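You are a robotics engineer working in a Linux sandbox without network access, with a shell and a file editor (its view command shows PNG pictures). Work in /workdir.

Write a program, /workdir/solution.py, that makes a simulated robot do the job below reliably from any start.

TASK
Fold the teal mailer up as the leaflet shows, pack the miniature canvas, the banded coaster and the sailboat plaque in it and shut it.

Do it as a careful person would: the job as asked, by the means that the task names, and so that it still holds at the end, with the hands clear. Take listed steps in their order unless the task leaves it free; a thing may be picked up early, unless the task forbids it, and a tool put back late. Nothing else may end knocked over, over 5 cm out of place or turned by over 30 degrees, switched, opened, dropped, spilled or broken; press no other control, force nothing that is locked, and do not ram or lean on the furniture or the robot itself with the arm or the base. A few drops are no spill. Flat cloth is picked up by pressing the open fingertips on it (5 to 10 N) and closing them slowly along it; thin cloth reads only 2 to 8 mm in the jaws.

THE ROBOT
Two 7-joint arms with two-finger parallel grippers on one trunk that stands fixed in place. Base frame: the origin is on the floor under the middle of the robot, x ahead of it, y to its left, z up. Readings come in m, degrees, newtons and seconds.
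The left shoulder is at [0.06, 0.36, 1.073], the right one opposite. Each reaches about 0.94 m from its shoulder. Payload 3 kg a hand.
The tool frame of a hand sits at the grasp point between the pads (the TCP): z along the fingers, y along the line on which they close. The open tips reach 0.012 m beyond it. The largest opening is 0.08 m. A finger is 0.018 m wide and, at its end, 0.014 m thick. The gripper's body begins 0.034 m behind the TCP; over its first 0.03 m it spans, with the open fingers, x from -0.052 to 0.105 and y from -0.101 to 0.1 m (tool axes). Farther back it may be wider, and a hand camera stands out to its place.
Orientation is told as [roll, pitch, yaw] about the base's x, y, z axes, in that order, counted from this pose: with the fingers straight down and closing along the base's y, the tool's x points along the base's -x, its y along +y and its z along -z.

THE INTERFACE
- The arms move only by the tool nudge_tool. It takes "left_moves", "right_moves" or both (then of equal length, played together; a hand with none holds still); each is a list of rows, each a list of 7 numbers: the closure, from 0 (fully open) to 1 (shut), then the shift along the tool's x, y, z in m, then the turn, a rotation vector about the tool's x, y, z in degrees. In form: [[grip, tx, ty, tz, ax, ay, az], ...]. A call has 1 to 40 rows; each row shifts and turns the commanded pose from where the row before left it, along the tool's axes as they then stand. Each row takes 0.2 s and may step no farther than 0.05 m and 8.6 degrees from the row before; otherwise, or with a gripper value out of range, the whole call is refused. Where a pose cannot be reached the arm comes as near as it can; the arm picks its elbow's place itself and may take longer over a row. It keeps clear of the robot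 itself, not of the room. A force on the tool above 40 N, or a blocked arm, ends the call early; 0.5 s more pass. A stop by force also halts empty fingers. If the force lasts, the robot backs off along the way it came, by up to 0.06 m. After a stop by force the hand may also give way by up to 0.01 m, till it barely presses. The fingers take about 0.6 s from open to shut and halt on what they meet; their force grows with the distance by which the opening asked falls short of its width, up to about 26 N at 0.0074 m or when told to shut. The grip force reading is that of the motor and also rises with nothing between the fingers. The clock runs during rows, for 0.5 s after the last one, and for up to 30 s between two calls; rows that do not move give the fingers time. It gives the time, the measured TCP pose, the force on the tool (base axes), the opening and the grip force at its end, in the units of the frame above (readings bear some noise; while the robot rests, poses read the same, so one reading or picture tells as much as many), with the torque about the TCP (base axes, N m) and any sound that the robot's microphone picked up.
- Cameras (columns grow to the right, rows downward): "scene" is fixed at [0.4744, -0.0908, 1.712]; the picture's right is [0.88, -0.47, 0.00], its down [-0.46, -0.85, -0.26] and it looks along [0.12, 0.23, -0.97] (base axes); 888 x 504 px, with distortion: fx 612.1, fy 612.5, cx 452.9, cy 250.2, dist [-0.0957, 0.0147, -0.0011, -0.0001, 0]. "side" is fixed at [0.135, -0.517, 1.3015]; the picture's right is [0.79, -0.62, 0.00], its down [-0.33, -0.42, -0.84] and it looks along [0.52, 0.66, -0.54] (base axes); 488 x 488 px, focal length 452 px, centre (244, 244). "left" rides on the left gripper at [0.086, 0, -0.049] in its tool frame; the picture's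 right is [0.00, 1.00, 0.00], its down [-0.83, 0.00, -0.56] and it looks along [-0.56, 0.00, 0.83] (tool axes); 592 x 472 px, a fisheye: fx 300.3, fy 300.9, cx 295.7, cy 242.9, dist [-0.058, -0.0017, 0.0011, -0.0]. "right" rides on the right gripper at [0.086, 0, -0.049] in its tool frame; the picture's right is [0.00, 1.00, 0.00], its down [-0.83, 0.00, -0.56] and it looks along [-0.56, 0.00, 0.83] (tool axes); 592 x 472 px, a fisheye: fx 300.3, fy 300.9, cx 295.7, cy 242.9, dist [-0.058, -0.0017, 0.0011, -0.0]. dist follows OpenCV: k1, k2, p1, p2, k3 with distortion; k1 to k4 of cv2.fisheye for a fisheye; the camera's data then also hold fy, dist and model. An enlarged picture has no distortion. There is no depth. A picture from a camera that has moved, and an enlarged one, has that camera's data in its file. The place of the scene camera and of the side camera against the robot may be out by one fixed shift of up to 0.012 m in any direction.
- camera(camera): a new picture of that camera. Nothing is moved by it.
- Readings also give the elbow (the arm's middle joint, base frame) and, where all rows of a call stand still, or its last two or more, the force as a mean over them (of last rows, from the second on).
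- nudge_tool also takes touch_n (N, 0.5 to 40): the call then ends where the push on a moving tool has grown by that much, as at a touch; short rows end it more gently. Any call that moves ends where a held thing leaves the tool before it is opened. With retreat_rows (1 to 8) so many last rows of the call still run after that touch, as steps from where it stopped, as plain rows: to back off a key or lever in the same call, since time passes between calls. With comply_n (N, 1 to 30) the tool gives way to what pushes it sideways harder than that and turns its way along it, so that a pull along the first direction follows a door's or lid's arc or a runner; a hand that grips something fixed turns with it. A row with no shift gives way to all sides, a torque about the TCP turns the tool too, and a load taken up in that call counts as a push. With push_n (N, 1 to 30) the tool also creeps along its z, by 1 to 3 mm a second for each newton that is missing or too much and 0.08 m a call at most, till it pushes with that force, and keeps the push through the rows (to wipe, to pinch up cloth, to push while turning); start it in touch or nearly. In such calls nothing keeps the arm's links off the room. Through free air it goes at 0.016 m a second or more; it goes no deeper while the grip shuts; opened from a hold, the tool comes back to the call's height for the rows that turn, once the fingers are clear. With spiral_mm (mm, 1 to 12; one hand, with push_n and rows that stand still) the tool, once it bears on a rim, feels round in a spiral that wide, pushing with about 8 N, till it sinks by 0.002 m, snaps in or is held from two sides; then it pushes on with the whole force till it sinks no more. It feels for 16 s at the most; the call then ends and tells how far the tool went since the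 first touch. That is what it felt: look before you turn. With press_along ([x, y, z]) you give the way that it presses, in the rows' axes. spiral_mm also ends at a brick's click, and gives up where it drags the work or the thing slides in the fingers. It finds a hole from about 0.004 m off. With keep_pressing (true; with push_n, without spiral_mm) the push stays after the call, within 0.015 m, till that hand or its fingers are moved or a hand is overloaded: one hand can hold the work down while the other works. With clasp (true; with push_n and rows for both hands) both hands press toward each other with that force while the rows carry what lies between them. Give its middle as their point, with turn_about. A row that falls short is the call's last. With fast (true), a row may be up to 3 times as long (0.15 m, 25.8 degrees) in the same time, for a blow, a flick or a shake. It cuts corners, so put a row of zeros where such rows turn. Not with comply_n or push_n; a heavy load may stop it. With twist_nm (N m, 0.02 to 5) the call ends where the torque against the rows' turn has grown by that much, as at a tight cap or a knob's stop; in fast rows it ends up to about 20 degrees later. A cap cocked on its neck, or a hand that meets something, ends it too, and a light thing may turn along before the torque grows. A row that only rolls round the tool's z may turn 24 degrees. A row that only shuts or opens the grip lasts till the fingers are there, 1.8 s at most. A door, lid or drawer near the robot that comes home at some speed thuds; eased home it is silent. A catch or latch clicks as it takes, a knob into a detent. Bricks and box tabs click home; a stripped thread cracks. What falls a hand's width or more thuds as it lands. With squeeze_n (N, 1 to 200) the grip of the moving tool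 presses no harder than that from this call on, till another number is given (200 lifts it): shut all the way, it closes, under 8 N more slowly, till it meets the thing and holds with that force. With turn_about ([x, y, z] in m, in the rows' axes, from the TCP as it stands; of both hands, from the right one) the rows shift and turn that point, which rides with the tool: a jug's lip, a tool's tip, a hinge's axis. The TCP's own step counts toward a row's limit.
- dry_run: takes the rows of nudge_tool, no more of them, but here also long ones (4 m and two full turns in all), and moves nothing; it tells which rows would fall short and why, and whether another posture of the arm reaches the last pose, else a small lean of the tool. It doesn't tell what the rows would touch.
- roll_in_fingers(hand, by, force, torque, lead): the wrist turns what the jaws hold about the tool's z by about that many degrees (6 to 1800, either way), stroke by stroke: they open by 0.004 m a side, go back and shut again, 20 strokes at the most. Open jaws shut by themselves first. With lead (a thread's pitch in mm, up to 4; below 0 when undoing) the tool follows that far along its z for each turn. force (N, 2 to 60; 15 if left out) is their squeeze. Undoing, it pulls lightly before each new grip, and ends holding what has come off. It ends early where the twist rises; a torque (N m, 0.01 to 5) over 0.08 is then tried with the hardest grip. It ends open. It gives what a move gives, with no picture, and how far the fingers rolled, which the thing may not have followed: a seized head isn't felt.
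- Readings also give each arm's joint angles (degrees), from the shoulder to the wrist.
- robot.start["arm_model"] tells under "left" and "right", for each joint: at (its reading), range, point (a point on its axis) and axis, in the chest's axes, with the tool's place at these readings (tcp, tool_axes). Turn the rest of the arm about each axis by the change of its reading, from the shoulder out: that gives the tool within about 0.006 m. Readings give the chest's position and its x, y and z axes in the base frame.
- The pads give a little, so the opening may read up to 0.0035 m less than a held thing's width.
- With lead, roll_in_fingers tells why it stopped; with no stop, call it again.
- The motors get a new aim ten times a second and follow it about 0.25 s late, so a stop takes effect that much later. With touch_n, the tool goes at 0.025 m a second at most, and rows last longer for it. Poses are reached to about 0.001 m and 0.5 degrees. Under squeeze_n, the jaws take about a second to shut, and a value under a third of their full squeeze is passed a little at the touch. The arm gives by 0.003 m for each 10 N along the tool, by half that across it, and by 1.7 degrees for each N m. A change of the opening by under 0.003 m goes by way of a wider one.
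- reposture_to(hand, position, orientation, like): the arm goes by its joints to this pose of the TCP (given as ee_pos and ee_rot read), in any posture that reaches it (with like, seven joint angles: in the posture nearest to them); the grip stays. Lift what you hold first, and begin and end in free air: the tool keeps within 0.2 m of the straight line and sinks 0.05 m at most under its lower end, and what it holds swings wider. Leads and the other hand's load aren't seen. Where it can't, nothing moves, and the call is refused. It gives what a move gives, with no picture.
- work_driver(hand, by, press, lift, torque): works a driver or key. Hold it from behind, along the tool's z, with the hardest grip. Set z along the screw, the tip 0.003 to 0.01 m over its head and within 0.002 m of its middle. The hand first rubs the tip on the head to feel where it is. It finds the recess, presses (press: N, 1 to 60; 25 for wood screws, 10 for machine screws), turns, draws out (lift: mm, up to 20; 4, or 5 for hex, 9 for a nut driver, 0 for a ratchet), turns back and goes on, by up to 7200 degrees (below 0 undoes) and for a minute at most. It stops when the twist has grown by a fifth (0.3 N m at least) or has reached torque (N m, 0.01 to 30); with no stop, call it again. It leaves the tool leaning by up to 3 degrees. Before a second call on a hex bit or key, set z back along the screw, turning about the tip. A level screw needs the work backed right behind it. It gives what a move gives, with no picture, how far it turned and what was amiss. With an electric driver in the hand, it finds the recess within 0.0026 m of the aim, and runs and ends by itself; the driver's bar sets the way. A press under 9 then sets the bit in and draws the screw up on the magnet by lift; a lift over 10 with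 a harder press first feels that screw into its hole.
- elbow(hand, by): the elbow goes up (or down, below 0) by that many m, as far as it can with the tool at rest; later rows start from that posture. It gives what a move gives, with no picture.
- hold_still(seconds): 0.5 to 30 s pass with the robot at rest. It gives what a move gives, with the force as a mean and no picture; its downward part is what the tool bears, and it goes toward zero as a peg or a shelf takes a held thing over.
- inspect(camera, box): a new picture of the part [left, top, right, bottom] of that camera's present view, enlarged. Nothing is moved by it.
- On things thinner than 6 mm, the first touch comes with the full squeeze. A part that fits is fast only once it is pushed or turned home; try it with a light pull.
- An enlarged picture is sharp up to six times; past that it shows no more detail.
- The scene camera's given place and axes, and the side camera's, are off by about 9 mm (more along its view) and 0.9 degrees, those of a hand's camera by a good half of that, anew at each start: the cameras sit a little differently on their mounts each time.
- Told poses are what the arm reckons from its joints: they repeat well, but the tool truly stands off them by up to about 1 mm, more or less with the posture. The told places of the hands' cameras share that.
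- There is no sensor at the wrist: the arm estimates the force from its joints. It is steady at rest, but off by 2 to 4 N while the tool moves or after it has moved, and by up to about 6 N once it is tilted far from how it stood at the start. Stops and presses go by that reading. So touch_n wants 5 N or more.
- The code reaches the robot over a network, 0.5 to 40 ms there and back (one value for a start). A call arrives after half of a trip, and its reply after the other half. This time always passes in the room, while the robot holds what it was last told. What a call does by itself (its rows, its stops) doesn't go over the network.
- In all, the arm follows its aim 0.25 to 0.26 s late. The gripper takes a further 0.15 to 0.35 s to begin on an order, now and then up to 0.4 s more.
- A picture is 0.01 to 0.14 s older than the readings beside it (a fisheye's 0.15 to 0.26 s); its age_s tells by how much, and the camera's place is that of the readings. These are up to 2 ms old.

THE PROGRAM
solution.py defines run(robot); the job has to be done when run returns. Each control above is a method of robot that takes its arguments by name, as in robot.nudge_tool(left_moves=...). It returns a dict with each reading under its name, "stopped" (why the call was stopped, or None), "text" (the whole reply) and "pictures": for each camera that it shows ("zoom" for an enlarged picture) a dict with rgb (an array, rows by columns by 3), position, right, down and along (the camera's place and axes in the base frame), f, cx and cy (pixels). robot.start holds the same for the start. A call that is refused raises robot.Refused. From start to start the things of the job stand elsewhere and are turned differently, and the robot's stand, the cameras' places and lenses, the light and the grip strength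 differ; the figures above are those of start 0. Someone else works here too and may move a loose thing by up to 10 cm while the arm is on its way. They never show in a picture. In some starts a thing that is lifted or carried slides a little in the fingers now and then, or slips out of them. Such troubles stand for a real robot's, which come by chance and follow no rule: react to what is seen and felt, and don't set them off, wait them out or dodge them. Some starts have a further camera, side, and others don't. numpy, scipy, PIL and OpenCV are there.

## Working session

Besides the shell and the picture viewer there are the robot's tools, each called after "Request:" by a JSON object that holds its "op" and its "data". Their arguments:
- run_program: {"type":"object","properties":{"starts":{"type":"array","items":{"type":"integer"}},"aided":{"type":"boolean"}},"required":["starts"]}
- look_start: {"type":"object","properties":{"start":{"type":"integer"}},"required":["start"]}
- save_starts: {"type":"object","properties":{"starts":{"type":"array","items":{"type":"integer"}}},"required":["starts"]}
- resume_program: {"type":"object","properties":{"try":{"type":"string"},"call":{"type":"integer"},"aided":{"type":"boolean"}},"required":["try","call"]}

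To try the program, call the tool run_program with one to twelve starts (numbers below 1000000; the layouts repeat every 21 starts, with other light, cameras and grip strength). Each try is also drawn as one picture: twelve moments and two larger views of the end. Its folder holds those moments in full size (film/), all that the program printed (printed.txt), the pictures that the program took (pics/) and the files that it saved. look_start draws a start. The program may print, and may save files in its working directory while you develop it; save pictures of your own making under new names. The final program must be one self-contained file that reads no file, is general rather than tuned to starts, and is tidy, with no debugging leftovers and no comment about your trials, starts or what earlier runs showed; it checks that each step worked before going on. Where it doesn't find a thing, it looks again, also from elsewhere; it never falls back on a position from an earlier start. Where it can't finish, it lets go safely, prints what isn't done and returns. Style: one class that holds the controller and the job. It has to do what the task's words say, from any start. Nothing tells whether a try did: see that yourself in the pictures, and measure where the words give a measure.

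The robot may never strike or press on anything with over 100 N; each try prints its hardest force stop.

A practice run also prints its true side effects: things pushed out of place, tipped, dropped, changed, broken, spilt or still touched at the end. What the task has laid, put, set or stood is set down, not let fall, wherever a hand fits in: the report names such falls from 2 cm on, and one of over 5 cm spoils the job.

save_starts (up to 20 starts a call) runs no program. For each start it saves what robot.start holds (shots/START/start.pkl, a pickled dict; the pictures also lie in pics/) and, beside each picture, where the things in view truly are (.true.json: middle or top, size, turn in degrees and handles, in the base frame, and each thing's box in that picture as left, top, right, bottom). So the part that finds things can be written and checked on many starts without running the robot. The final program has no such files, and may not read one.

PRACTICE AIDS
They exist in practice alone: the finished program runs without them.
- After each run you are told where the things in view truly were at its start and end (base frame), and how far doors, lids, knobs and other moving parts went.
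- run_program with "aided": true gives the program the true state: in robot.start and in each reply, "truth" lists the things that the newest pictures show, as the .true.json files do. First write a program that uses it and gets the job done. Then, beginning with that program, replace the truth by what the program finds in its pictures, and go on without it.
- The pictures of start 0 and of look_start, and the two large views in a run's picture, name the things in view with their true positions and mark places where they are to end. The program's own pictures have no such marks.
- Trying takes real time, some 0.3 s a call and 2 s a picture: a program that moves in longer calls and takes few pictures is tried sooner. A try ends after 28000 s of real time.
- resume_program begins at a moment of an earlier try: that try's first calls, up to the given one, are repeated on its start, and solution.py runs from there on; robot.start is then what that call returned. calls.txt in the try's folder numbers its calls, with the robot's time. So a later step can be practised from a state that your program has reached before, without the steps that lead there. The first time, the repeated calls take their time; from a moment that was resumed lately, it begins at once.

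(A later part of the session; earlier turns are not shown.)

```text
truly, at the end (base frame, m): teal mailer middle [0.501, 0.075, 0.741], turned -91.0 degrees; miniature canvas middle [0.504, 0.113, 0.751], turned -179.0 degrees; teal mailer inside top [0.505, 0.075, 0.743], turned -91.0 degrees; banded coaster middle [0.522, 0.035, 0.751], turned -171.0 degrees; sailboat plaque middle [0.477, 0.041, 0.752], turned -90.0 degrees; holed disc middle [0.535, 0.459, 0.75], turned -90.0 degrees; brush carousel leaflet middle [0.798, 0.612, 0.873], turned -90.0 degrees; cast iron foot middle [0.515, 0.612, 0.819], turned -90.0 degrees; spacer tube middle [0.37, 0.538, 0.787], turned -90.0 degrees; top knob middle [0.37, 0.464, 0.76], turned -90.0 degrees; teal mailer left wall top middle [0.501, 0.166, 0.8], turned to 85.0 degrees (shut 90.0, open 0.0); ball ring middle [0.37, 0.612, 0.76], turned -90.0 degrees; teal mailer left back ear middle [0.533, 0.165, 0.769], turned to 89.5 degrees (shut 90.0, open 0.0); peg board middle [0.37, 0.612, 0.753], turned -90.0 degrees; teal mailer left outer wall middle [0.501, 0.169, 0.771], turned to 89.5 degrees (shut 90.0, open 0.0); teal mailer left inner wall middle [0.501, 0.162, 0.772], turned to 94.3 degrees (shut 90.0, open 0.0)
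truly, parts that move: teal mailer tuck flap turns from 90 (shut) to 0 (open) degrees: -0 at the start, -0 to 109 on the way, 86.7 at the end; teal mailer lid turns from 90 (shut) to 0 (open) degrees: -0 at the start, -0 to 92.7 on the way, 92.6 at the end; teal mailer left lid wing turns from 90 (shut) to 0 (open) degrees: 0 at the start, 0 to 172 on the way, 92.2 at the end; teal mailer right front ear turns from 90 (shut) to 0 (open) degrees: -0 at the start, -14.5 to 134.4 on the way, 89.5 at the end; teal mailer right lid wing turns from 90 (shut) to 0 (open) degrees: 0 at the start, -5.7 to 172 on the way, 103.2 at the end; teal mailer back wall turns from 90 (shut) to 0 (open) degrees: -0 at the start, -0 to 91.5 on the way, 89.8 at the end; teal mailer left back ear turns from 90 (shut) to 0 (open) degrees: 0 at the start, -0.2 to 133.4 on the way, 89.5 at the end; teal mailer right inner wall turns from 90 (shut) to 0 (open) degrees: 0 at the start, 0 to 124.1 on the way, 94.6 at the end
OK 676

start 75: the program ran to its end; ended at 609 s after 366 calls; force stops 0; side effects: none; picture: runs/118_start75/film.png
truly, at the start (base frame, m): teal mailer middle [0.454, 0.157, 0.741], turned -129.0 degrees; miniature canvas middle [0.619, -0.118, 0.748], turned -8.0 degrees; teal mailer inside top [0.457, 0.155, 0.743], turned -129.0 degrees; banded coaster middle [0.41, -0.089, 0.748], turned 73.0 degrees; sailboat plaque middle [0.701, -0.103, 0.749], turned 106.0 degrees; teal mailer left inner wall middle [0.571, 0.302, 0.741], turned to 0.0 degrees (shut 90.0, open 0.0); teal mailer left wall top middle [0.551, 0.277, 0.741], turned to 0.0 degrees (shut 90.0, open 0.0); teal mailer left outer wall middle [0.531, 0.252, 0.741], turned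 to -0.0 degrees (shut 90.0, open 0.0); teal mailer left front ear middle [0.461, 0.299, 0.741], turned to -0.0 degrees (shut 90.0, open 0.0); teal mailer left back ear middle [0.591, 0.193, 0.741], turned to 0.0 degrees (shut 90.0, open 0.0); teal mailer right lid wing middle [0.521, -0.03, 0.741], turned to 0.0 degrees (shut 90.0, open 0.0); teal mailer front wall middle [0.388, 0.211, 0.741], turned to 0.0 degrees (shut 90.0, open 0.0); teal mailer back wall middle [0.52, 0.103, 0.741], turned to -0.0 degrees (shut 90.0, open 0.0); teal mailer left lid wing middle [0.651, 0.13, 0.741], turned to 0.0 degrees (shut 90.0, open 0.0); holed disc middle [0.585, 0.509, 0.75], turned -90.0 degrees; top knob middle [0.42, 0.514, 0.76], turned -90.0 degrees
truly, at the end (base frame, m): teal mailer middle [0.566, 0.152, 0.741], turned -92.0 degrees; miniature canvas middle [0.619, -0.118, 0.748], turned -8.0 degrees; teal mailer inside top [0.57, 0.152, 0.743], turned -92.0 degrees; banded coaster middle [0.41, -0.089, 0.748], turned 73.0 degrees; sailboat plaque middle [0.701, -0.103, 0.749], turned 106.0 degrees; teal mailer left wall top middle [0.569, 0.242, 0.8], turned to 89.5 degrees (shut 90.0, open 0.0); teal mailer left inner wall middle [0.569, 0.238, 0.771], turned to 89.8 degrees (shut 90.0, open 0.0); teal mailer left outer wall middle [0.569, 0.245, 0.771], turned to 89.5 degrees (shut 90.0, open 0.0); teal mailer left back ear middle [0.603, 0.241, 0.771], turned to 89.4 degrees (shut 90.0, open 0.0); teal mailer left front ear middle [0.536, 0.243, 0.77], turned to 89.5 degrees (shut 90.0, open 0.0); teal mailer right wall top middle [0.564, 0.062, 0.8], turned to 81.3 degrees (shut 90.0, open 0.0); teal mailer left lid wing middle [0.64, 0.253, 0.854], turned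 to -0.0 degrees (shut 90.0, open 0.0); teal mailer right front ear middle [0.531, 0.063, 0.77], turned to 89.5 degrees (shut 90.0, open 0.0); teal mailer back wall middle [0.625, 0.15, 0.771], turned to 84.8 degrees (shut 90.0, open 0.0); teal mailer front wall middle [0.509, 0.153, 0.77], turned to 88.2 degrees (shut 90.0, open 0.0); teal mailer right inner wall middle [0.564, 0.065, 0.772], turned to 97.9 degrees (shut 90.0, open 0.0)
truly, parts that move: teal mailer left inner wall turns from 90 (shut) to 0 (open) degrees: 0 at the start, -1.2 to 111 on the way, 89.8 at the end; teal mailer left wall top turns from 90 (shut) to 0 (open) degrees: 0 at the start, -1.6 to 94.5 on the way, 89.5 at the end; teal mailer left outer wall turns from 90 (shut) to 0 (open) degrees: -0 at the start, -0.8 to 90.4 on the way, 89.5 at the end; teal mailer left front ear turns from 90 (shut) to 0 (open) degrees: -0 at the start, -10.9 to 134.1 on the way, 89.5 at the end; teal mailer left back ear turns from 90 (shut) to 0 (open) degrees: 0 at the start, -0.2 to 132.9 on the way, 89.4 at the end; teal mailer right lid wing turns from 90 (shut) to 0 (open) degrees: 0 at the start, -4.7 to 13 on the way, 5.1 at the end; teal mailer front wall turns from 90 (shut) to 0 (open) degrees: 0 at the start, -36.2 to 141.7 on the way, 88.2 at the end; teal mailer back wall turns from 90 (shut) to 0 (open) degrees: -0 at the start, -0 to 91.4 on the way, 84.8 at the end
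Trying again: a side wall did not latch.
Trying again: a pose was out of reach.
FAILED fold_side1 609 Blocked('a pose was out of reach')

start 76: the program ran to its end; ended at 705 s after 486 calls; force stops 1, the hardest at 40 N; side effects: none; picture: runs/118_start76/film.png
truly, at the start (base frame, m): teal mailer middle [0.498, 0.156, 0.741], turned -66.0 degrees; miniature canvas middle [0.676, -0.109, 0.748], turned -105.0 degrees; teal mailer inside top [0.501, 0.157, 0.743], turned -66.0 degrees; banded coaster middle [0.723, -0.016, 0.748], turned -7.0 degrees; sailboat plaque middle [0.465, -0.128, 0.749], turned -78.0 degrees; teal mailer left outer wall middle [0.447, 0.267, 0.741], turned to -0.0 degrees (shut 90.0, open 0.0); teal mailer back wall middle [0.576, 0.191, 0.741], turned to -0.0 degrees (shut 90.0, open 0.0); teal mailer left back ear middle [0.527, 0.295, 0.741], turned to 0.0 degrees (shut 90.0, open 0.0); teal mailer left wall top middle [0.433, 0.297, 0.741], turned to 0.0 degrees (shut 90.0, open 0.0); teal mailer front wall middle [0.42, 0.12, 0.741], turned to 0.0 degrees (shut 90.0, open 0.0); teal mailer left front ear middle [0.373, 0.225, 0.741], turned to -0.0 degrees (shut 90.0, open 0.0); teal mailer left inner wall middle [0.42, 0.326, 0.741], turned to 0.0 degrees (shut 90.0, open 0.0); teal mailer left lid wing middle [0.61, 0.32, 0.741], turned to 0.0 degrees (shut 90.0, open 0.0); teal mailer lid middle [0.652, 0.226, 0.741], turned to -0.0 degrees (shut 90.0, open 0.0); teal mailer right back ear middle [0.622, 0.086, 0.741], turned to 0.0 degrees (shut 90.0, open 0.0); teal mailer right outer wall middle [0.548, 0.044, 0.741], turned to -0.0 degrees (shut 90.0, open 0.0)
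truly, at the end (base frame, m): teal mailer middle [0.504, 0.081, 0.741], turned -92.0 degrees; miniature canvas middle [0.505, 0.118, 0.751], turned 179.0 degrees; teal mailer inside top [0.508, 0.081, 0.743], turned -92.0 degrees; banded coaster middle [0.524, 0.04, 0.751], turned -12.0 degrees; sailboat plaque middle [0.474, 0.049, 0.752], turned -96.0 degrees; holed disc middle [0.635, 0.459, 0.75], turned -90.0 degrees; spacer tube middle [0.47, 0.538, 0.787], turned -90.0 degrees; top knob middle [0.47, 0.464, 0.76], turned -90.0 degrees; cast iron foot middle [0.615, 0.612, 0.819], turned -90.0 degrees; ball ring middle [0.47, 0.612, 0.76], turned -90.0 degrees; peg board middle [0.47, 0.612, 0.753], turned -90.0 degrees; bearing washer middle [0.47, 0.686, 0.759], turned -90.0 degrees; brush carousel leaflet middle [0.899, 0.612, 0.873], turned -90.0 degrees; teal mailer left wall top middle [0.507, 0.171, 0.8], turned to 86.9 degrees (shut 90.0, open 0.0); teal mailer left back ear middle [0.538, 0.17, 0.769], turned to 89.5 degrees (shut 90.0, open 0.0); teal mailer left outer wall middle [0.507, 0.174, 0.771], turned to 89.5 degrees (shut 90.0, open 0.0)
truly, parts that move: teal mailer left outer wall turns from 90 (shut) to 0 (open) degrees: -0 at the start, -0.8 to 90.4 on the way, 89.5 at the end; teal mailer back wall turns from 90 (shut) to 0 (open) degrees: -0 at the start, -0 to 91.5 on the way, 90.5 at the end; teal mailer left back ear turns from 90 (shut) to 0 (open) degrees: 0 at the start, -0.2 to 134 on the way, 89.5 at the end; teal mailer left wall top turns from 90 (shut) to 0 (open) degrees: 0 at the start, -1.2 to 95.5 on the way, 86.9 at the end; teal mailer front wall turns from 90 (shut) to 0 (open) degrees: 0 at the start, -36.2 to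 143.3 on the way, 89.2 at the end; teal mailer left front ear turns from 90 (shut) to 0 (open) degrees: -0 at the start, -14.1 to 133.1 on the way, 89.5 at the end; teal mailer left inner wall turns from 90 (shut) to 0 (open) degrees: 0 at the start, -1.2 to 112.1 on the way, 92.4 at the end; teal mailer left lid wing turns from 90 (shut) to 0 (open) degrees: 0 at the start, -0.1 to 172 on the way, 93.4 at the end
OK 705

start 78: the program ran to its end; ended at 612 s after 417 calls; force stops 0; side effects: none; picture: runs/118_start78/film.png
truly, at the start (base frame, m): teal mailer middle [0.627, 0.126, 0.741], turned -135.0 degrees; miniature canvas middle [0.643, -0.197, 0.748], turned -137.0 degrees; teal mailer inside top [0.63, 0.124, 0.743], turned -135.0 degrees; banded coaster middle [0.539, -0.149, 0.748], turned 45.0 degrees; sailboat plaque middle [0.46, -0.086, 0.749], turned 117.0 degrees; teal mailer front wall middle [0.567, 0.187, 0.741], turned to 0.0 degrees (shut 90.0, open 0.0); teal mailer right front ear middle [0.486, 0.104, 0.741], turned to -0.0 degrees (shut 90.0, open 0.0); teal mailer right outer wall middle [0.541, 0.04, 0.741], turned to -0.0 degrees (shut 90.0, open 0.0); teal mailer left front ear middle [0.648, 0.267, 0.741], turned to -0.0 degrees (shut 90.0, open 0.0); teal mailer right wall top middle [0.518, 0.017, 0.741], turned to 0.0 degrees (shut 90.0, open 0.0); teal mailer right inner wall middle [0.495, -0.006, 0.741], turned to 0.0 degrees (shut 90.0, open 0.0); teal mailer left outer wall middle [0.713, 0.213, 0.741], turned to -0.0 degrees (shut 90.0, open 0.0); teal mailer back wall middle [0.688, 0.066, 0.741], turned to -0.0 degrees (shut 90.0, open 0.0); teal mailer right back ear middle [0.606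, -0.014, 0.741], turned to 0.0 degrees (shut 90.0, open 0.0); teal mailer left wall top middle [0.736, 0.236, 0.741], turned to 0.0 degrees (shut 90.0, open 0.0); teal mailer left inner wall middle [0.759, 0.259, 0.741], turned to 0.0 degrees (shut 90.0, open 0.0)
truly, at the end (base frame, m): teal mailer middle [0.545, 0.047, 0.741], turned -93.0 degrees; miniature canvas middle [0.549, 0.086, 0.751], turned 176.0 degrees; teal mailer inside top [0.549, 0.047, 0.743], turned -93.0 degrees; banded coaster middle [0.567, 0.004, 0.751], turned 40.0 degrees; sailboat plaque middle [0.52, 0.014, 0.752], turned 86.0 degrees; top knob middle [0.873, 0.42, 0.76], turned -135.0 degrees; spacer tube middle [0.925, 0.472, 0.787], turned -135.0 degrees; teal mailer left wall top middle [0.55, 0.137, 0.8], turned to 85.3 degrees (shut 90.0, open 0.0); teal mailer left outer wall middle [0.55, 0.14, 0.771], turned to 89.5 degrees (shut 90.0, open 0.0); teal mailer left back ear middle [0.582, 0.135, 0.769], turned to 89.5 degrees (shut 90.0, open 0.0); teal mailer left inner wall middle [0.55, 0.133, 0.772], turned to 93.9 degrees (shut 90.0, open 0.0); teal mailer left lid wing middle [0.551, 0.128, 0.776], turned to 92.8 degrees (shut 90.0, open 0.0); teal mailer left front ear middle [0.518, 0.138, 0.77], turned to 89.5 degrees (shut 90.0, open 0.0)
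truly, parts that move: teal mailer front wall turns from 90 (shut) to 0 (open) degrees: 0 at the start, -37.3 to 145.2 on the way, 89.1 at the end; teal mailer right front ear turns from 90 (shut) to 0 (open) degrees: -0 at the start, -19.1 to 134.1 on the way, 89.5 at the end; teal mailer right outer wall turns from 90 (shut) to 0 (open) degrees: -0 at the start, -2 to 90.5 on the way, 89.5 at the end; teal mailer left front ear turns from 90 (shut) to 0 (open) degrees: -0 at the start, -19.1 to 133.6 on the way, 89.5 at the end; teal mailer right wall top turns from 90 (shut) to 0 (open) degrees: 0 at the start, -0.7 to 84.8 on the way, 83.2 at the end; teal mailer right inner wall turns from 90 (shut) to 0 (open) degrees: 0 at the start, 0 to 124.5 on the way, 96 at the end; teal mailer left outer wall turns from 90 (shut) to 0 (open) degrees: -0 at the start, -1.3 to 90.4 on the way, 89.5 at the end; teal mailer back wall turns from 90 (shut) to 0 (open) degrees: -0 at the start, -0 to 91.5 on the way, 89.7 at the end
OK 612

start 79: the program ran to its end; ended at 752 s after 490 calls; force stops 0; side effects: none; picture: runs/118_start79/film.png
truly, at the start (base frame, m): teal mailer middle [0.505, 0.123, 0.741], turned 40.0 degrees; miniature canvas middle [0.73, 0.046, 0.748], turned 128.0 degrees; teal mailer inside top [0.502, 0.126, 0.743], turned 40.0 degrees; banded coaster middle [0.589, -0.121, 0.748], turned 90.0 degrees; sailboat plaque middle [0.608, -0.039, 0.749], turned 149.0 degrees; teal mailer left front ear middle [0.471, -0.015, 0.741], turned to -0.0 degrees (shut 90.0, open 0.0); teal mailer right back ear middle [0.538, 0.261, 0.741], turned to 0.0 degrees (shut 90.0, open 0.0); teal mailer right lid wing middle [0.474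, 0.32, 0.741], turned to 0.0 degrees (shut 90.0, open 0.0); teal mailer right wall top middle [0.623, 0.223, 0.741], turned to 0.0 degrees (shut 90.0, open 0.0); teal mailer right outer wall middle [0.598, 0.202, 0.741], turned to -0.0 degrees (shut 90.0, open 0.0); teal mailer right inner wall middle [0.647, 0.243, 0.741], turned to 0.0 degrees (shut 90.0, open 0.0); teal mailer back wall middle [0.45, 0.189, 0.741], turned to -0.0 degrees (shut 90.0, open 0.0); teal mailer left inner wall middle [0.362, 0.003, 0.741], turned to 0.0 degrees (shut 90.0, open 0.0); teal mailer left wall top middle [0.386, 0.023, 0.741], turned to 0.0 degrees (shut 90.0, open 0.0); teal mailer lid middle [0.396, 0.253, 0.741], turned to -0.0 degrees (shut 90.0, open 0.0); teal mailer left outer wall middle [0.411, 0.044, 0.741], turned to -0.0 degrees (shut 90.0, open 0.0)
truly, at the end (base frame, m): teal mailer middle [0.497, 0.07, 0.741], turned -92.0 degrees; miniature canvas middle [0.5, 0.11, 0.751], turned 179.0 degrees; teal mailer inside top [0.501, 0.07, 0.743], turned -92.0 degrees; banded coaster middle [0.519, 0.03, 0.751], turned 86.0 degrees; sailboat plaque middle [0.469, 0.04, 0.752], turned 88.0 degrees; holed disc middle [0.585, 0.509, 0.75], turned -90.0 degrees; spacer tube middle [0.42, 0.588, 0.787], turned -90.0 degrees; top knob middle [0.42, 0.514, 0.76], turned -90.0 degrees; cast iron foot middle [0.565, 0.662, 0.819], turned -90.0 degrees; brush carousel leaflet middle [0.848, 0.662, 0.873], turned -90.0 degrees; ball ring middle [0.42, 0.662, 0.76], turned -90.0 degrees; teal mailer left wall top middle [0.5, 0.16, 0.8], turned to 88.5 degrees (shut 90.0, open 0.0); peg board middle [0.42, 0.662, 0.753], turned -90.0 degrees; teal mailer left back ear middle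 [0.531, 0.159, 0.769], turned to 89.5 degrees (shut 90.0, open 0.0); teal mailer left outer wall middle [0.5, 0.164, 0.771], turned to 89.5 degrees (shut 90.0, open 0.0); teal mailer left inner wall middle [0.5, 0.156, 0.771], turned to 90.8 degrees (shut 90.0, open 0.0)
truly, parts that move: teal mailer left front ear turns from 90 (shut) to 0 (open) degrees: -0 at the start, -12.9 to 134.4 on the way, 89.5 at the end; teal mailer right back ear turns from 90 (shut) to 0 (open) degrees: 0 at the start, 0 to 132.4 on the way, 89.5 at the end; teal mailer right lid wing turns from 90 (shut) to 0 (open) degrees: 0 at the start, -5.3 to 172 on the way, 103.2 at the end; teal mailer right wall top turns from 90 (shut) to 0 (open) degrees: 0 at the start, -0.6 to 86.8 on the way, 84.7 at the end; teal mailer right outer wall turns from 90 (shut) to 0 (open) degrees: -0 at the start, -2 to 90.5 on the way, 89.5 at the end; teal mailer right inner wall turns from 90 (shut) to 0 (open) degrees: 0 at the start, -0.1 to 124.9 on the way, 94.6 at the end; teal mailer back wall turns from 90 (shut) to 0 (open) degrees: -0 at the start, -0 to 91.5 on the way, 90.3 at the end; teal mailer left inner wall turns from 90 (shut) to 0 (open) degrees: 0 at the start, 0 to 110.7 on the way, 90.8 at the end
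OK 752

start 82: the program ran to its end; ended at 592 s after 406 calls; force stops 0; side effects: none; picture: runs/118_start82/film.png
truly, at the start (base frame, m): teal mailer middle [0.595, 0.129, 0.741], turned -115.0 degrees; miniature canvas middle [0.733, -0.147, 0.748], turned -53.0 degrees; teal mailer inside top [0.599, 0.127, 0.743], turned -115.0 degrees; banded coaster middle [0.636, -0.167, 0.748], turned -79.0 degrees; sailboat plaque middle [0.547, -0.138, 0.749], turned 7.0 degrees; teal mailer left front ear middle [0.567, 0.268, 0.741], turned to -0.0 degrees (shut 90.0, open 0.0); teal mailer left wall top middle [0.661, 0.269, 0.741], turned to 0.0 degrees (shut 90.0, open 0.0); teal mailer left inner wall middle [0.674, 0.298, 0.741], turned to 0.0 degrees (shut 90.0, open 0.0); teal mailer left outer wall middle [0.647, 0.24, 0.741], turned to -0.0 degrees (shut 90.0, open 0.0); top knob middle [0.57, 0.464, 0.76], turned -90.0 degrees; teal mailer right inner wall middle [0.517, -0.041, 0.741], turned to 0.0 degrees (shut 90.0, open 0.0); teal mailer left back ear middle [0.72, 0.197, 0.741], turned to 0.0 degrees (shut 90.0, open 0.0); teal mailer front wall middle [0.518, 0.165, 0.741], turned to 0.0 degrees (shut 90.0, open 0.0); teal mailer right wall top middle [0.53, -0.012, 0.741], turned to 0.0 degrees (shut 90.0, open 0.0); spacer tube middle [0.57, 0.538, 0.787], turned -90.0 degrees; teal mailer right back ear middle [0.623, -0.011, 0.741], turned to 0.0 degrees (shut 90.0, open 0.0)
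truly, at the end (base frame, m): teal mailer middle [0.575, 0.128, 0.741], turned -91.0 degrees; teal mailer inside top [0.579, 0.128, 0.743], turned -91.0 degrees; banded coaster middle [0.596, 0.086, 0.751], turned -83.0 degrees; sailboat plaque middle [0.546, 0.095, 0.752], turned -91.0 degrees; spacer tube middle [0.57, 0.538, 0.787], turned -90.0 degrees; top knob middle [0.57, 0.464, 0.76], turned -90.0 degrees; ball ring middle [0.57, 0.612, 0.76], turned -90.0 degrees; holed disc middle [0.735, 0.459, 0.75], turned -90.0 degrees; peg board middle [0.57, 0.612, 0.753], turned -90.0 degrees; cast iron foot middle [0.715, 0.612, 0.819], turned -90.0 degrees; teal mailer left wall top middle [0.577, 0.218, 0.8], turned to 88.6 degrees (shut 90.0, open 0.0); bearing washer middle [0.57, 0.686, 0.759], turned -90.0 degrees; teal mailer left outer wall middle [0.577, 0.221, 0.771], turned to 89.5 degrees (shut 90.0, open 0.0); teal mailer left back ear middle [0.609, 0.217, 0.77], turned to 89.5 degrees (shut 90.0, open 0.0); teal mailer left lid wing middle [0.58, 0.209, 0.776], turned to 92.2 degrees (shut 90.0, open 0.0); teal mailer left inner wall middle [0.577, 0.214, 0.771], turned to 90.7 degrees (shut 90.0, open 0.0)
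truly, parts that move: teal mailer left front ear turns from 90 (shut) to 0 (open) degrees: -0 at the start, -12.8 to 135.1 on the way, 89.5 at the end; teal mailer left wall top turns from 90 (shut) to 0 (open) degrees: 0 at the start, -1.5 to 94.1 on the way, 88.6 at the end; teal mailer left inner wall turns from 90 (shut) to 0 (open) degrees: 0 at the start, -0.9 to 107.4 on the way, 90.7 at the end; teal mailer left outer wall turns from 90 (shut) to 0 (open) degrees: -0 at the start, -0.8 to 90.4 on the way, 89.5 at the end; teal mailer right inner wall turns from 90 (shut) to 0 (open) degrees: 0 at the start, -0.4 to 123.3 on the way, 99.1 at the end; teal mailer left back ear turns from 90 (shut) to 0 (open) degrees: 0 at the start, -0.1 to 132.4 on the way, 89.5 at the end; teal mailer front wall turns from 90 (shut) to 0 (open) degrees: 0 at the start, -35.8 to 142.7 on the way, 87.7 at the end; teal mailer right wall top turns from 90 (shut) to 0 (open) degrees: 0 at the start, -0.5 to 81.3 on the way, 80.1 at the end
OK 592

start 83: the program ran to its end; ended at 694 s after 412 calls; force stops 1, the hardest at 40 N; side effects: mailer left side is still touched; mailer left inner is still touched; mailer left roll is still touched; picture: runs/118_start83/film.png
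truly, at the start (base frame, m): teal mailer middle [0.386, 0.165, 0.741], turned -75.0 degrees; miniature canvas middle [0.47, -0.143, 0.748], turned -87.0 degrees; teal mailer inside top [0.39, 0.166, 0.743], turned -75.0 degrees; banded coaster middle [0.597, -0.092, 0.748], turned 160.0 degrees; sailboat plaque middle [0.362, -0.129, 0.749], turned -160.0 degrees; teal mailer back wall middle [0.469, 0.187, 0.741], turned to -0.0 degrees (shut 90.0, open 0.0); teal mailer lid middle [0.55, 0.208, 0.741], turned to -0.0 degrees (shut 90.0, open 0.0); teal mailer left back ear middle [0.438, 0.298, 0.741], turned to 0.0 degrees (shut 90.0, open 0.0); teal mailer left lid wing middle [0.525, 0.308, 0.741], turned to 0.0 degrees (shut 90.0, open 0.0); teal mailer left outer wall middle [0.355, 0.283, 0.741], turned to -0.0 degrees (shut 90.0, open 0.0); teal mailer tuck flap middle [0.628, 0.229, 0.741], turned to -0.0 degrees (shut 90.0, open 0.0); teal mailer left wall top middle [0.347, 0.315, 0.741], turned to 0.0 degrees (shut 90.0, open 0.0); teal mailer right lid wing middle [0.578, 0.109, 0.741], turned to 0.0 degrees (shut 90.0, open 0.0); teal mailer right back ear middle [0.497, 0.076, 0.741], turned to 0.0 degrees (shut 90.0, open 0.0); teal mailer left inner wall middle [0.339, 0.345, 0.741], turned to 0.0 degrees (shut 90.0, open 0.0); teal mailer right inner wall middle [0.434, -0.015, 0.741], turned to 0.0 degrees (shut 90.0, open 0.0)
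truly, at the end (base frame, m): teal mailer middle [0.516, 0.132, 0.741], turned -86.0 degrees; miniature canvas middle [0.459, -0.052, 0.748], turned -87.0 degrees; teal mailer inside top [0.52, 0.132, 0.743], turned -86.0 degrees; banded coaster middle [0.597, -0.092, 0.748], turned 160.0 degrees; sailboat plaque middle [0.362, -0.129, 0.749], turned -160.0 degrees; teal mailer left outer wall middle [0.51, 0.226, 0.771], turned to 89.5 degrees (shut 90.0, open 0.0); teal mailer left inner wall middle [0.511, 0.218, 0.771], turned to 86.9 degrees (shut 90.0, open 0.0); teal mailer left wall top middle [0.51, 0.222, 0.799], turned to 92.4 degrees (shut 90.0, open 0.0); teal mailer left front ear middle [0.478, 0.22, 0.77], turned to 89.5 degrees (shut 90.0, open 0.0); teal mailer left back ear middle [0.544, 0.224, 0.771], turned to 89.5 degrees (shut 90.0, open 0.0); teal mailer right wall top middle [0.522, 0.042, 0.8], turned to 79.3 degrees (shut 90.0, open 0.0); teal mailer front wall middle [0.459, 0.129, 0.77], turned to 88.8 degrees (shut 90.0, open 0.0); teal mailer left lid wing middle [0.57, 0.239, 0.855], turned to -0.0 degrees (shut 90.0, open 0.0); teal mailer back wall middle [0.575, 0.136, 0.771], turned to 85.8 degrees (shut 90.0, open 0.0); teal mailer right front ear middle [0.49, 0.04, 0.77], turned to 89.5 degrees (shut 90.0, open 0.0); teal mailer right outer wall middle [0.522, 0.039, 0.771], turned to 89.6 degrees (shut 90.0, open 0.0)
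truly, parts that move: teal mailer back wall turns from 90 (shut) to 0 (open) degrees: -0 at the start, -0 to 91.4 on the way, 85.8 at the end; teal mailer lid turns from 90 (shut) to 0 (open) degrees: -0 at the start, -0 to 4.1 on the way, 4.1 at the end; teal mailer left back ear turns from 90 (shut) to 0 (open) degrees: 0 at the start, -0.1 to 134.7 on the way, 89.5 at the end; teal mailer left lid wing turns from 90 (shut) to 0 (open) degrees: 0 at the start, 0 to 0.1 on the way, -0 at the end; teal mailer left outer wall turns from 90 (shut) to 0 (open) degrees: -0 at the start, -2 to 90.4 on the way, 89.5 at the end; teal mailer tuck flap turns from 90 (shut) to 0 (open) degrees: -0 at the start, -0 to 0.2 on the way, 0.1 at the end; teal mailer left wall top turns from 90 (shut) to 0 (open) degrees: 0 at the start, -0.7 to 98.3 on the way, 92.4 at the end; teal mailer right lid wing turns from 90 (shut) to 0 (open) degrees: 0 at the start, -6.4 to 0.2 on the way, -1.2 at the end
Trying again: a side wall did not latch.
Trying again: a side wall did not latch.
FAILED fold_side1 694 Blocked('stopped in row 2 (left hand): the force on the tool passed its limit at 40 N (the readings are from after the stop); the commanded pose is now the measured one')
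```

```bash
cd /workdir; cat > ex.sh <<'E'
#!/bin/bash
# ex.sh RUN CHECKPOINT PATTERN before after
awk "/CHECKPOINT $2 /{f=1} f" runs/$1/log.txt | grep "^\[" | sed 's/ q\[[^]]*\]//g; s/<[a-z_<>]*//; s/stopped in row/row/; s/F changed by.*/touch/; s/^\[[0-9]* //' | grep -m1 -B$4 -A$5 -E "$3" | cut -c1-${6:-130}
E
chmod +x ex.sh; for r in 75 83; do echo == $r; ./ex.sh 118_start$r fold_sidem1 clamp_wall 3 13; done; echo; ./ex.sh 118_start92 lay_out EXC 4 0; ./ex.sh 118_start76 lay_out "its limit" 3 3; grep -n "click" runs/118_start{75,83}/log.txt | cut -c1-100
```

```text
== 75
#249]   stay |L [ 0 85 45] F[2 4 2] op14.0
#250]   double_wall |L [ 0 86 44] F[1 1 4] op14.0
#251]   stay |L [-1 87 44] F[ 0 -3 2] op20.3
#252]   clamp_wall |L [ 1 87 27] F[-1 -8 10] op21.1
#253]   stay |L [ 1 90 28] F[ 1 0 12] op8.8
#254]   let_go_wall |R [ -63 -128 114] F[0 0 0] op39.8
#255]   stay |L [ 1 90 27] F[-1 -2 9] op9.6 heard: click, click
#256]   stay |L [ 2 90 16] F[-3 0 22] op9.4
#257]   stay |L [ 2 90 15] F[-4 2 26] op9.6
#258]   stay |L [ 2 90 15] F[-4 2 32] op9.4
#259]   latch |L [ 3 90 15] F[-1 0 22] op24.4
#260]   lift |L [ 2 90 15] F[3 0 5] op24.4
#261]   lift |L [ 1 90 37] F[0 0 0] op24.4
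#262]   look |R [ -30 -179 191] F[1 1 1] op79.8
#265] FIT fold_side True Lt=45(-44) Li=75(-15) Rt=53(-28) x=560 y=154 yaw=-0 F=88 lid=-5
#266]   pinch |R [-58 -55 36] F[ 2 -1 2] op49.7
#267]   pinch |R [-58 -55 35] F[1 0 1] op2.6
== 83
#249]   stay |L [ 0 87 45] F[1 1 3] op14.0
#250]   double_wall |L [ 0 87 45] F[ 0 -2 3] op14.0
#251]   stay |L [ 0 87 43] F[ 0 -3 1] op20.6
#252]   clamp_wall |L [ 1 86 31] F[ 0 -2 1] op20.3 row 9 (left hand): touch
#253]   stay |L [ 2 86 32] F[0 0 2] op16.4
#254]   stay |L [ 1 86 31] F[ 0 -3 0] op19.9
#255]   clamp_wall |L [ 1 87 28] F[-1 -7 8] op21.0
#256]   stay |L [ 1 88 28] F[-1 -3 7] op15.7
#257]   stay |L [ 1 89 29] F[0 1 0] op19.9
#258]   clamp_wall |L [-1 91 19] F[0 0 1] op19.9
#259]   stay |L [-1 91 19] F[ 0 -3 1] op9.1 heard: click, click
#260]   let_go_wall |R [ -63 -127 115] F[ 1 2 -1] op39.9
#261]   stay |L [-1 91 19] F[2 0 0] op9.5
#262]   stay |L [ 0 91 15] F[-5 1 22] op9.5
#263]   stay |L [ 0 91 15] F[-6 1 28] op9.5
#264]   stay |L [ 0 91 15] F[-5 2 29] op9.5
#265]   latch |L [ 1 91 15] F[-5 0 20] op24.5

#174]   roll_over |R [ 1 -242 32] F[1 1 2] op39.5
#175]   roll_over |R [ 3 -77 60] F[ 1 -1 5] op39.5
#176]   roll_over |R [ 1 -74 47] F[ 2 -2 5] op39.8
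#177]   let_go_wall |L [-58 54 36] F[0 0 0] op39.8 row 1 (left hand): the arm was blocked (hand on s
#177] EXC Traceback (most recent call last):
#263]   stay |L [ 0 89 34] F[-1 -2 7] op8.8
#264]   stay |L [ 0 89 34] F[-2 -2 0] op20.1
#265]   clamp_wall |L [-1 89 23] F[-2 -4 2] op20.2
#266]   stay |L [-1 90 23] F[ 0 -2 -1] op8.8 row 1 (right hand): F passed its limit at 40 N (t
#267]   stay |L [-1 90 23] F[-1 -2 -1] op20.1
#268]   clamp_wall |L [ 0 90 24] F[-1 -2 -2] op20.1
#269]   stay |L [ 0 90 24] F[ 2 -2 -1] op9.0
runs/118_start75/log.txt:162:[356 #217]   stay<latch |R [ 2 -92 16] F[-2 -4 23] op9.4 q[ 46 44 -6 10
runs/118_start75/log.txt:195:[418 #255]   stay<latch |L [ 1 90 27] F[-1 -2 9] op9.6 q[ 25 27 -10 134
runs/118_start83/log.txt:158:[356 #215]   stay<latch |R [ 2 -90 16] F[-8 -6 26] op9.5 q[ 48 37 -5 11
runs/118_start83/log.txt:197:[428 #259]   stay<clamp_wall |L [-1 91 19] F[ 0 -3 1] op9.1 q[ 37 24 -1
```

```bash
cd /workdir; cat src/b_motion.py
```

```text
class MailerJob:
    """The controller (motion, sight, planning) and the job. A step that fails raises RuntimeError."""

    def __init__(self, robot):
        self.robot = robot
        self.now = robot.start
        self.gap = {k: 80.0 for k in HAND}
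        self.mounts = {name: np.zeros(6) for name in ('left', 'right', 'scene')}
        self.state = {'x': 0.0, 'y': 0.0, 'yaw': 0.0}   # the mailer's place, and each crease's angle
        self.things = {}                                # name: [x, y, yaw] on the table
        self.edges = []                                 # the table's edges: (inward normal, offset)
        self.room = None                                # map of the distance to the nearest fixed obstacle
        self.brink = self.pinned = self.bench = None    # the mailer's places, see plan_places
        self.lead = -1                                  # the hand that works the front wall

    # ------------------------------------------------------------------ poses

    @staticmethod
    def axes(pose):
        return turn([-pose[5], pose[4], 0]) @ spin(pose[3]) @ DOWN

    @staticmethod
    def posed(position, axes, yaw_near, gap):
        """The pose with these tool axes, its yaw unwrapped to near yaw_near."""
        up = -axes[:, 2]
        level = np.hypot(*up[:2])
        lean = up[:2] / max(level, 1e-9) * np.degrees(np.arctan2(level, up[2]))
        upright = turn([-lean[1], lean[0], 0]).T @ axes @ DOWN
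        yaw = np.degrees(np.arctan2(upright[1, 0], upright[0, 0]))
        return vec(*position, yaw_near + wrap(yaw - yaw_near), *lean, gap)

    @staticmethod
    def raised(pose, height):
        return pose + vec(0, 0, height, 0, 0, 0, 0)

    @staticmethod
    def opened(pose, gap):
        return vec(*pose[:6], gap)

    @staticmethod
    def bearing(k, place):
        return np.degrees(np.arctan2(place[1] - SHOULDER[k][1], place[0] - SHOULDER[k][0]))

    @staticmethod
    def unfolded(k, pose):
        """The pose moved ahead as far as the arm needs in order not to fold up."""
        nearest = SHOULDER[k][0] + np.sqrt(max(385**2 - (pose[1] - SHOULDER[k][1])**2, 0))
        return vec(max(pose[0], nearest, 360), *pose[1:])

    def reading(self, k, name):
        return np.array(self.now[f'{HAND[k]}_{name}'])

    def where(self, k):
        position = self.reading(k, 'ee_pos') * 1000
        axes = Rotation.from_euler('xyz', self.reading(k, 'ee_rot'), degrees=True).as_matrix() @ DOWN
        return self.posed(position, axes, self.bearing(k, position) + k * self.reading(k, 'joint angles')[6], self.gap[k])

    def world(self, point):
        return vec(self.state['x'], self.state['y'], TABLE) + spin(self.state['yaw']) @ vec(*point)

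    def local(self, point):
        return spin(-self.state['yaw']) @ (vec(*point) - vec(self.state['x'], self.state['y'], TABLE))

    def over(self, place, height, yaw, lean=(0, 0), gap=80, point=(0, 0, TIP)):
        """The pose that puts this point of the tool at a height over a place on the table."""
        pose = vec(0, 0, 0, yaw, *lean, gap)
        pose[:3] = vec(*place[:2], TABLE + height) - self.axes(pose) @ point
        return pose

    def pose(self, at, yaw, lean=(0, 0), gap=0, point=(0, 0, TIP)):
        """The pose that puts this point of the tool at a point of the mailer's frame."""
        heading = self.state['yaw']
        return self.over(self.world(at), at[2], yaw + heading, spin(heading)[:2, :2] @ lean, gap, point)

    def turned(self, pose, about, by):
        """The pose carried round a point of the mailer's frame by a rotation vector of that frame."""
        rotation, centre = turn(spin(self.state['yaw']) @ by), self.world(about)
        return self.posed(centre + rotation @ (pose[:3] - centre), rotation @ self.axes(pose), pose[3], pose[6])

    # ------------------------------------------------------------------ motion

    def rows(self, ways, speed, rate):
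        """nudge_tool rows through the hands' waypoints, and the number of the waypoint that each heads for."""
        rows, heading = {k: [] for k in ways}, []
        last = {k: self.where(k) for k in ways}
        for i in range(max(map(len, ways.values()))):
            goal = {k: way[min(i, len(way) - 1)] for k, way in ways.items()}
            seconds = max(max(np.linalg.norm((goal[k] - last[k])[:3]) / speed,
                              np.linalg.norm((goal[k] - last[k])[3:6]) / rate) for k in ways)
            count = max(1, int(seconds / ROW + 0.999))
            for k in ways:
                poses = np.linspace(last[k], goal[k], count + 1)
                for a, b in zip(poses, poses[1:]):
                    axes = self.axes(a)
                    row = (np.clip(1 - goal[k][6] / 80, 0, 1), *(axes.T @ (b - a)[:3] / 1000),
                           *Rotation.from_matrix(axes.T @ self.axes(b)).as_rotvec(degrees=True))
                    rows[k].append([float(value) for value in row])
            heading += [i] * count
            last = goal
        return rows, heading

    def move(self, ways, speed=180, rate=40, carrying=False, **options):
        """Moves hands, {k: pose or list of poses}, in step with each other. Returns whether a touch stopped them."""
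        ways = {k: list(way) if np.ndim(way) == 2 else [way] for k, way in ways.items()}
        rows, heading = self.rows(ways, speed, rate)
        for first in range(0, len(heading), 40):
            self.now = self.robot.nudge_tool(**{f'{HAND[k]}_moves': rows[k][first:first + 40] for k in ways}, **options)
            stop = self.now['stopped'] or ''
            row = re.search(r'row (\d+)', self.now['text']) if stop else None
            reached = heading[min(first + (int(row[1]) if row else 40), len(heading)) - 1]
            for k, way in ways.items():
                self.gap[k] = way[min(reached, len(way) - 1)][6]
            if 'left the tool' in stop and not carrying:
                rest = {k: way[min(reached, len(way) - 1):] for k, way in ways.items()}
                return self.move(rest, speed, rate, **options)
            if 'as much as was asked' in stop:
                return True
            if stop:
                raise Blocked(stop)
        if 'out of reach' in self.now['text'] and any(np.linalg.norm((self.where(k) - ways[k][-1])[:3]) > 8 for k in ways):
            raise Blocked('a pose was out of reach')
        return False

    def stay(self, k, seconds, gap=None, **options):
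        pose = self.opened(self.where(k), self.gap[k] if gap is None else gap)
        self.move({k: [pose] * round(seconds / ROW)}, **options)

    def wait(self, seconds):
        self.now = self.robot.hold_still(seconds=seconds)

    def downward(self, k):
        return [float(value) for value in self.axes(self.where(k)).T @ vec(0, 0, -1)]

    def press(self, k, pose, force):
        """Sets the fingertips down at pose and leaves them pressing."""
        self.move({k: self.raised(pose, 5)}, 60)
        self.move({k: self.raised(pose, -5)}, 5, touch_n=6)
        self.stay(k, 1.2, push_n=force, keep_pressing=True, press_along=self.downward(k))

    def lift(self, k, height):
        pose = self.where(k)
        with contextlib.suppress(Blocked):
            self.move({k: self.raised(pose, 8)}, 40)
        self.move({k: self.raised(pose, height)})

    def travel(self, k, goal, height=110):
        """Goes to goal by way of this height of the fingertips."""
        ends = [self.raised(pose, max(TABLE + TIP + height - pose[2], 0)) for pose in (self.where(k), goal)]
        self.move({k: ends + [goal]}, 220)

    def twisted(self, k, limit):
        return abs(self.reading(k, 'joint angles')[2]) > limit

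    def untwist(self, k):
        """Brings the elbow back to the top, which keeps the arm off its joints' ends and off the other arm."""
        if self.twisted(k, 40):
            self.now = self.robot.elbow(hand=HAND[k], by=0.3)
        if self.twisted(k, 90):
            here = self.where(k)
            self.rest(k)
            self.travel(k, here, 250)

    def rest(self, *hands):
        """Takes hands up and aside, out of the scene camera's view."""
        for k in hands:
            goal = self.over((610, 460 * k), 280, -45 * k, (0, 10 * k))
            if np.linalg.norm((goal - self.where(k))[:6]) > 10:
                self.move({k: [self.raised(self.where(k), max(TABLE + 265 - self.where(k)[2], 0)), goal]}, 220)
            if self.twisted(k, 30):
                self.now = self.robot.reposture_to(hand=HAND[k], position=self.reading(k, 'ee_pos').tolist(),
                                                   orientation=self.reading(k, 'ee_rot').tolist(),
                                                   like=[0, 6, -10, 118, 10, 60, -62])

    def holds_card(self, k):
        return 1.2 < self.reading(k, 'opening') * 1000 < 6

    def pinch(self, k, way):
        """Follows way with open fingers and shuts them at its end. Returns whether they hold card."""
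        self.move({k: way})
        self.move({k: self.opened(way[-1], 0)})
        return self.holds_card(k)
```

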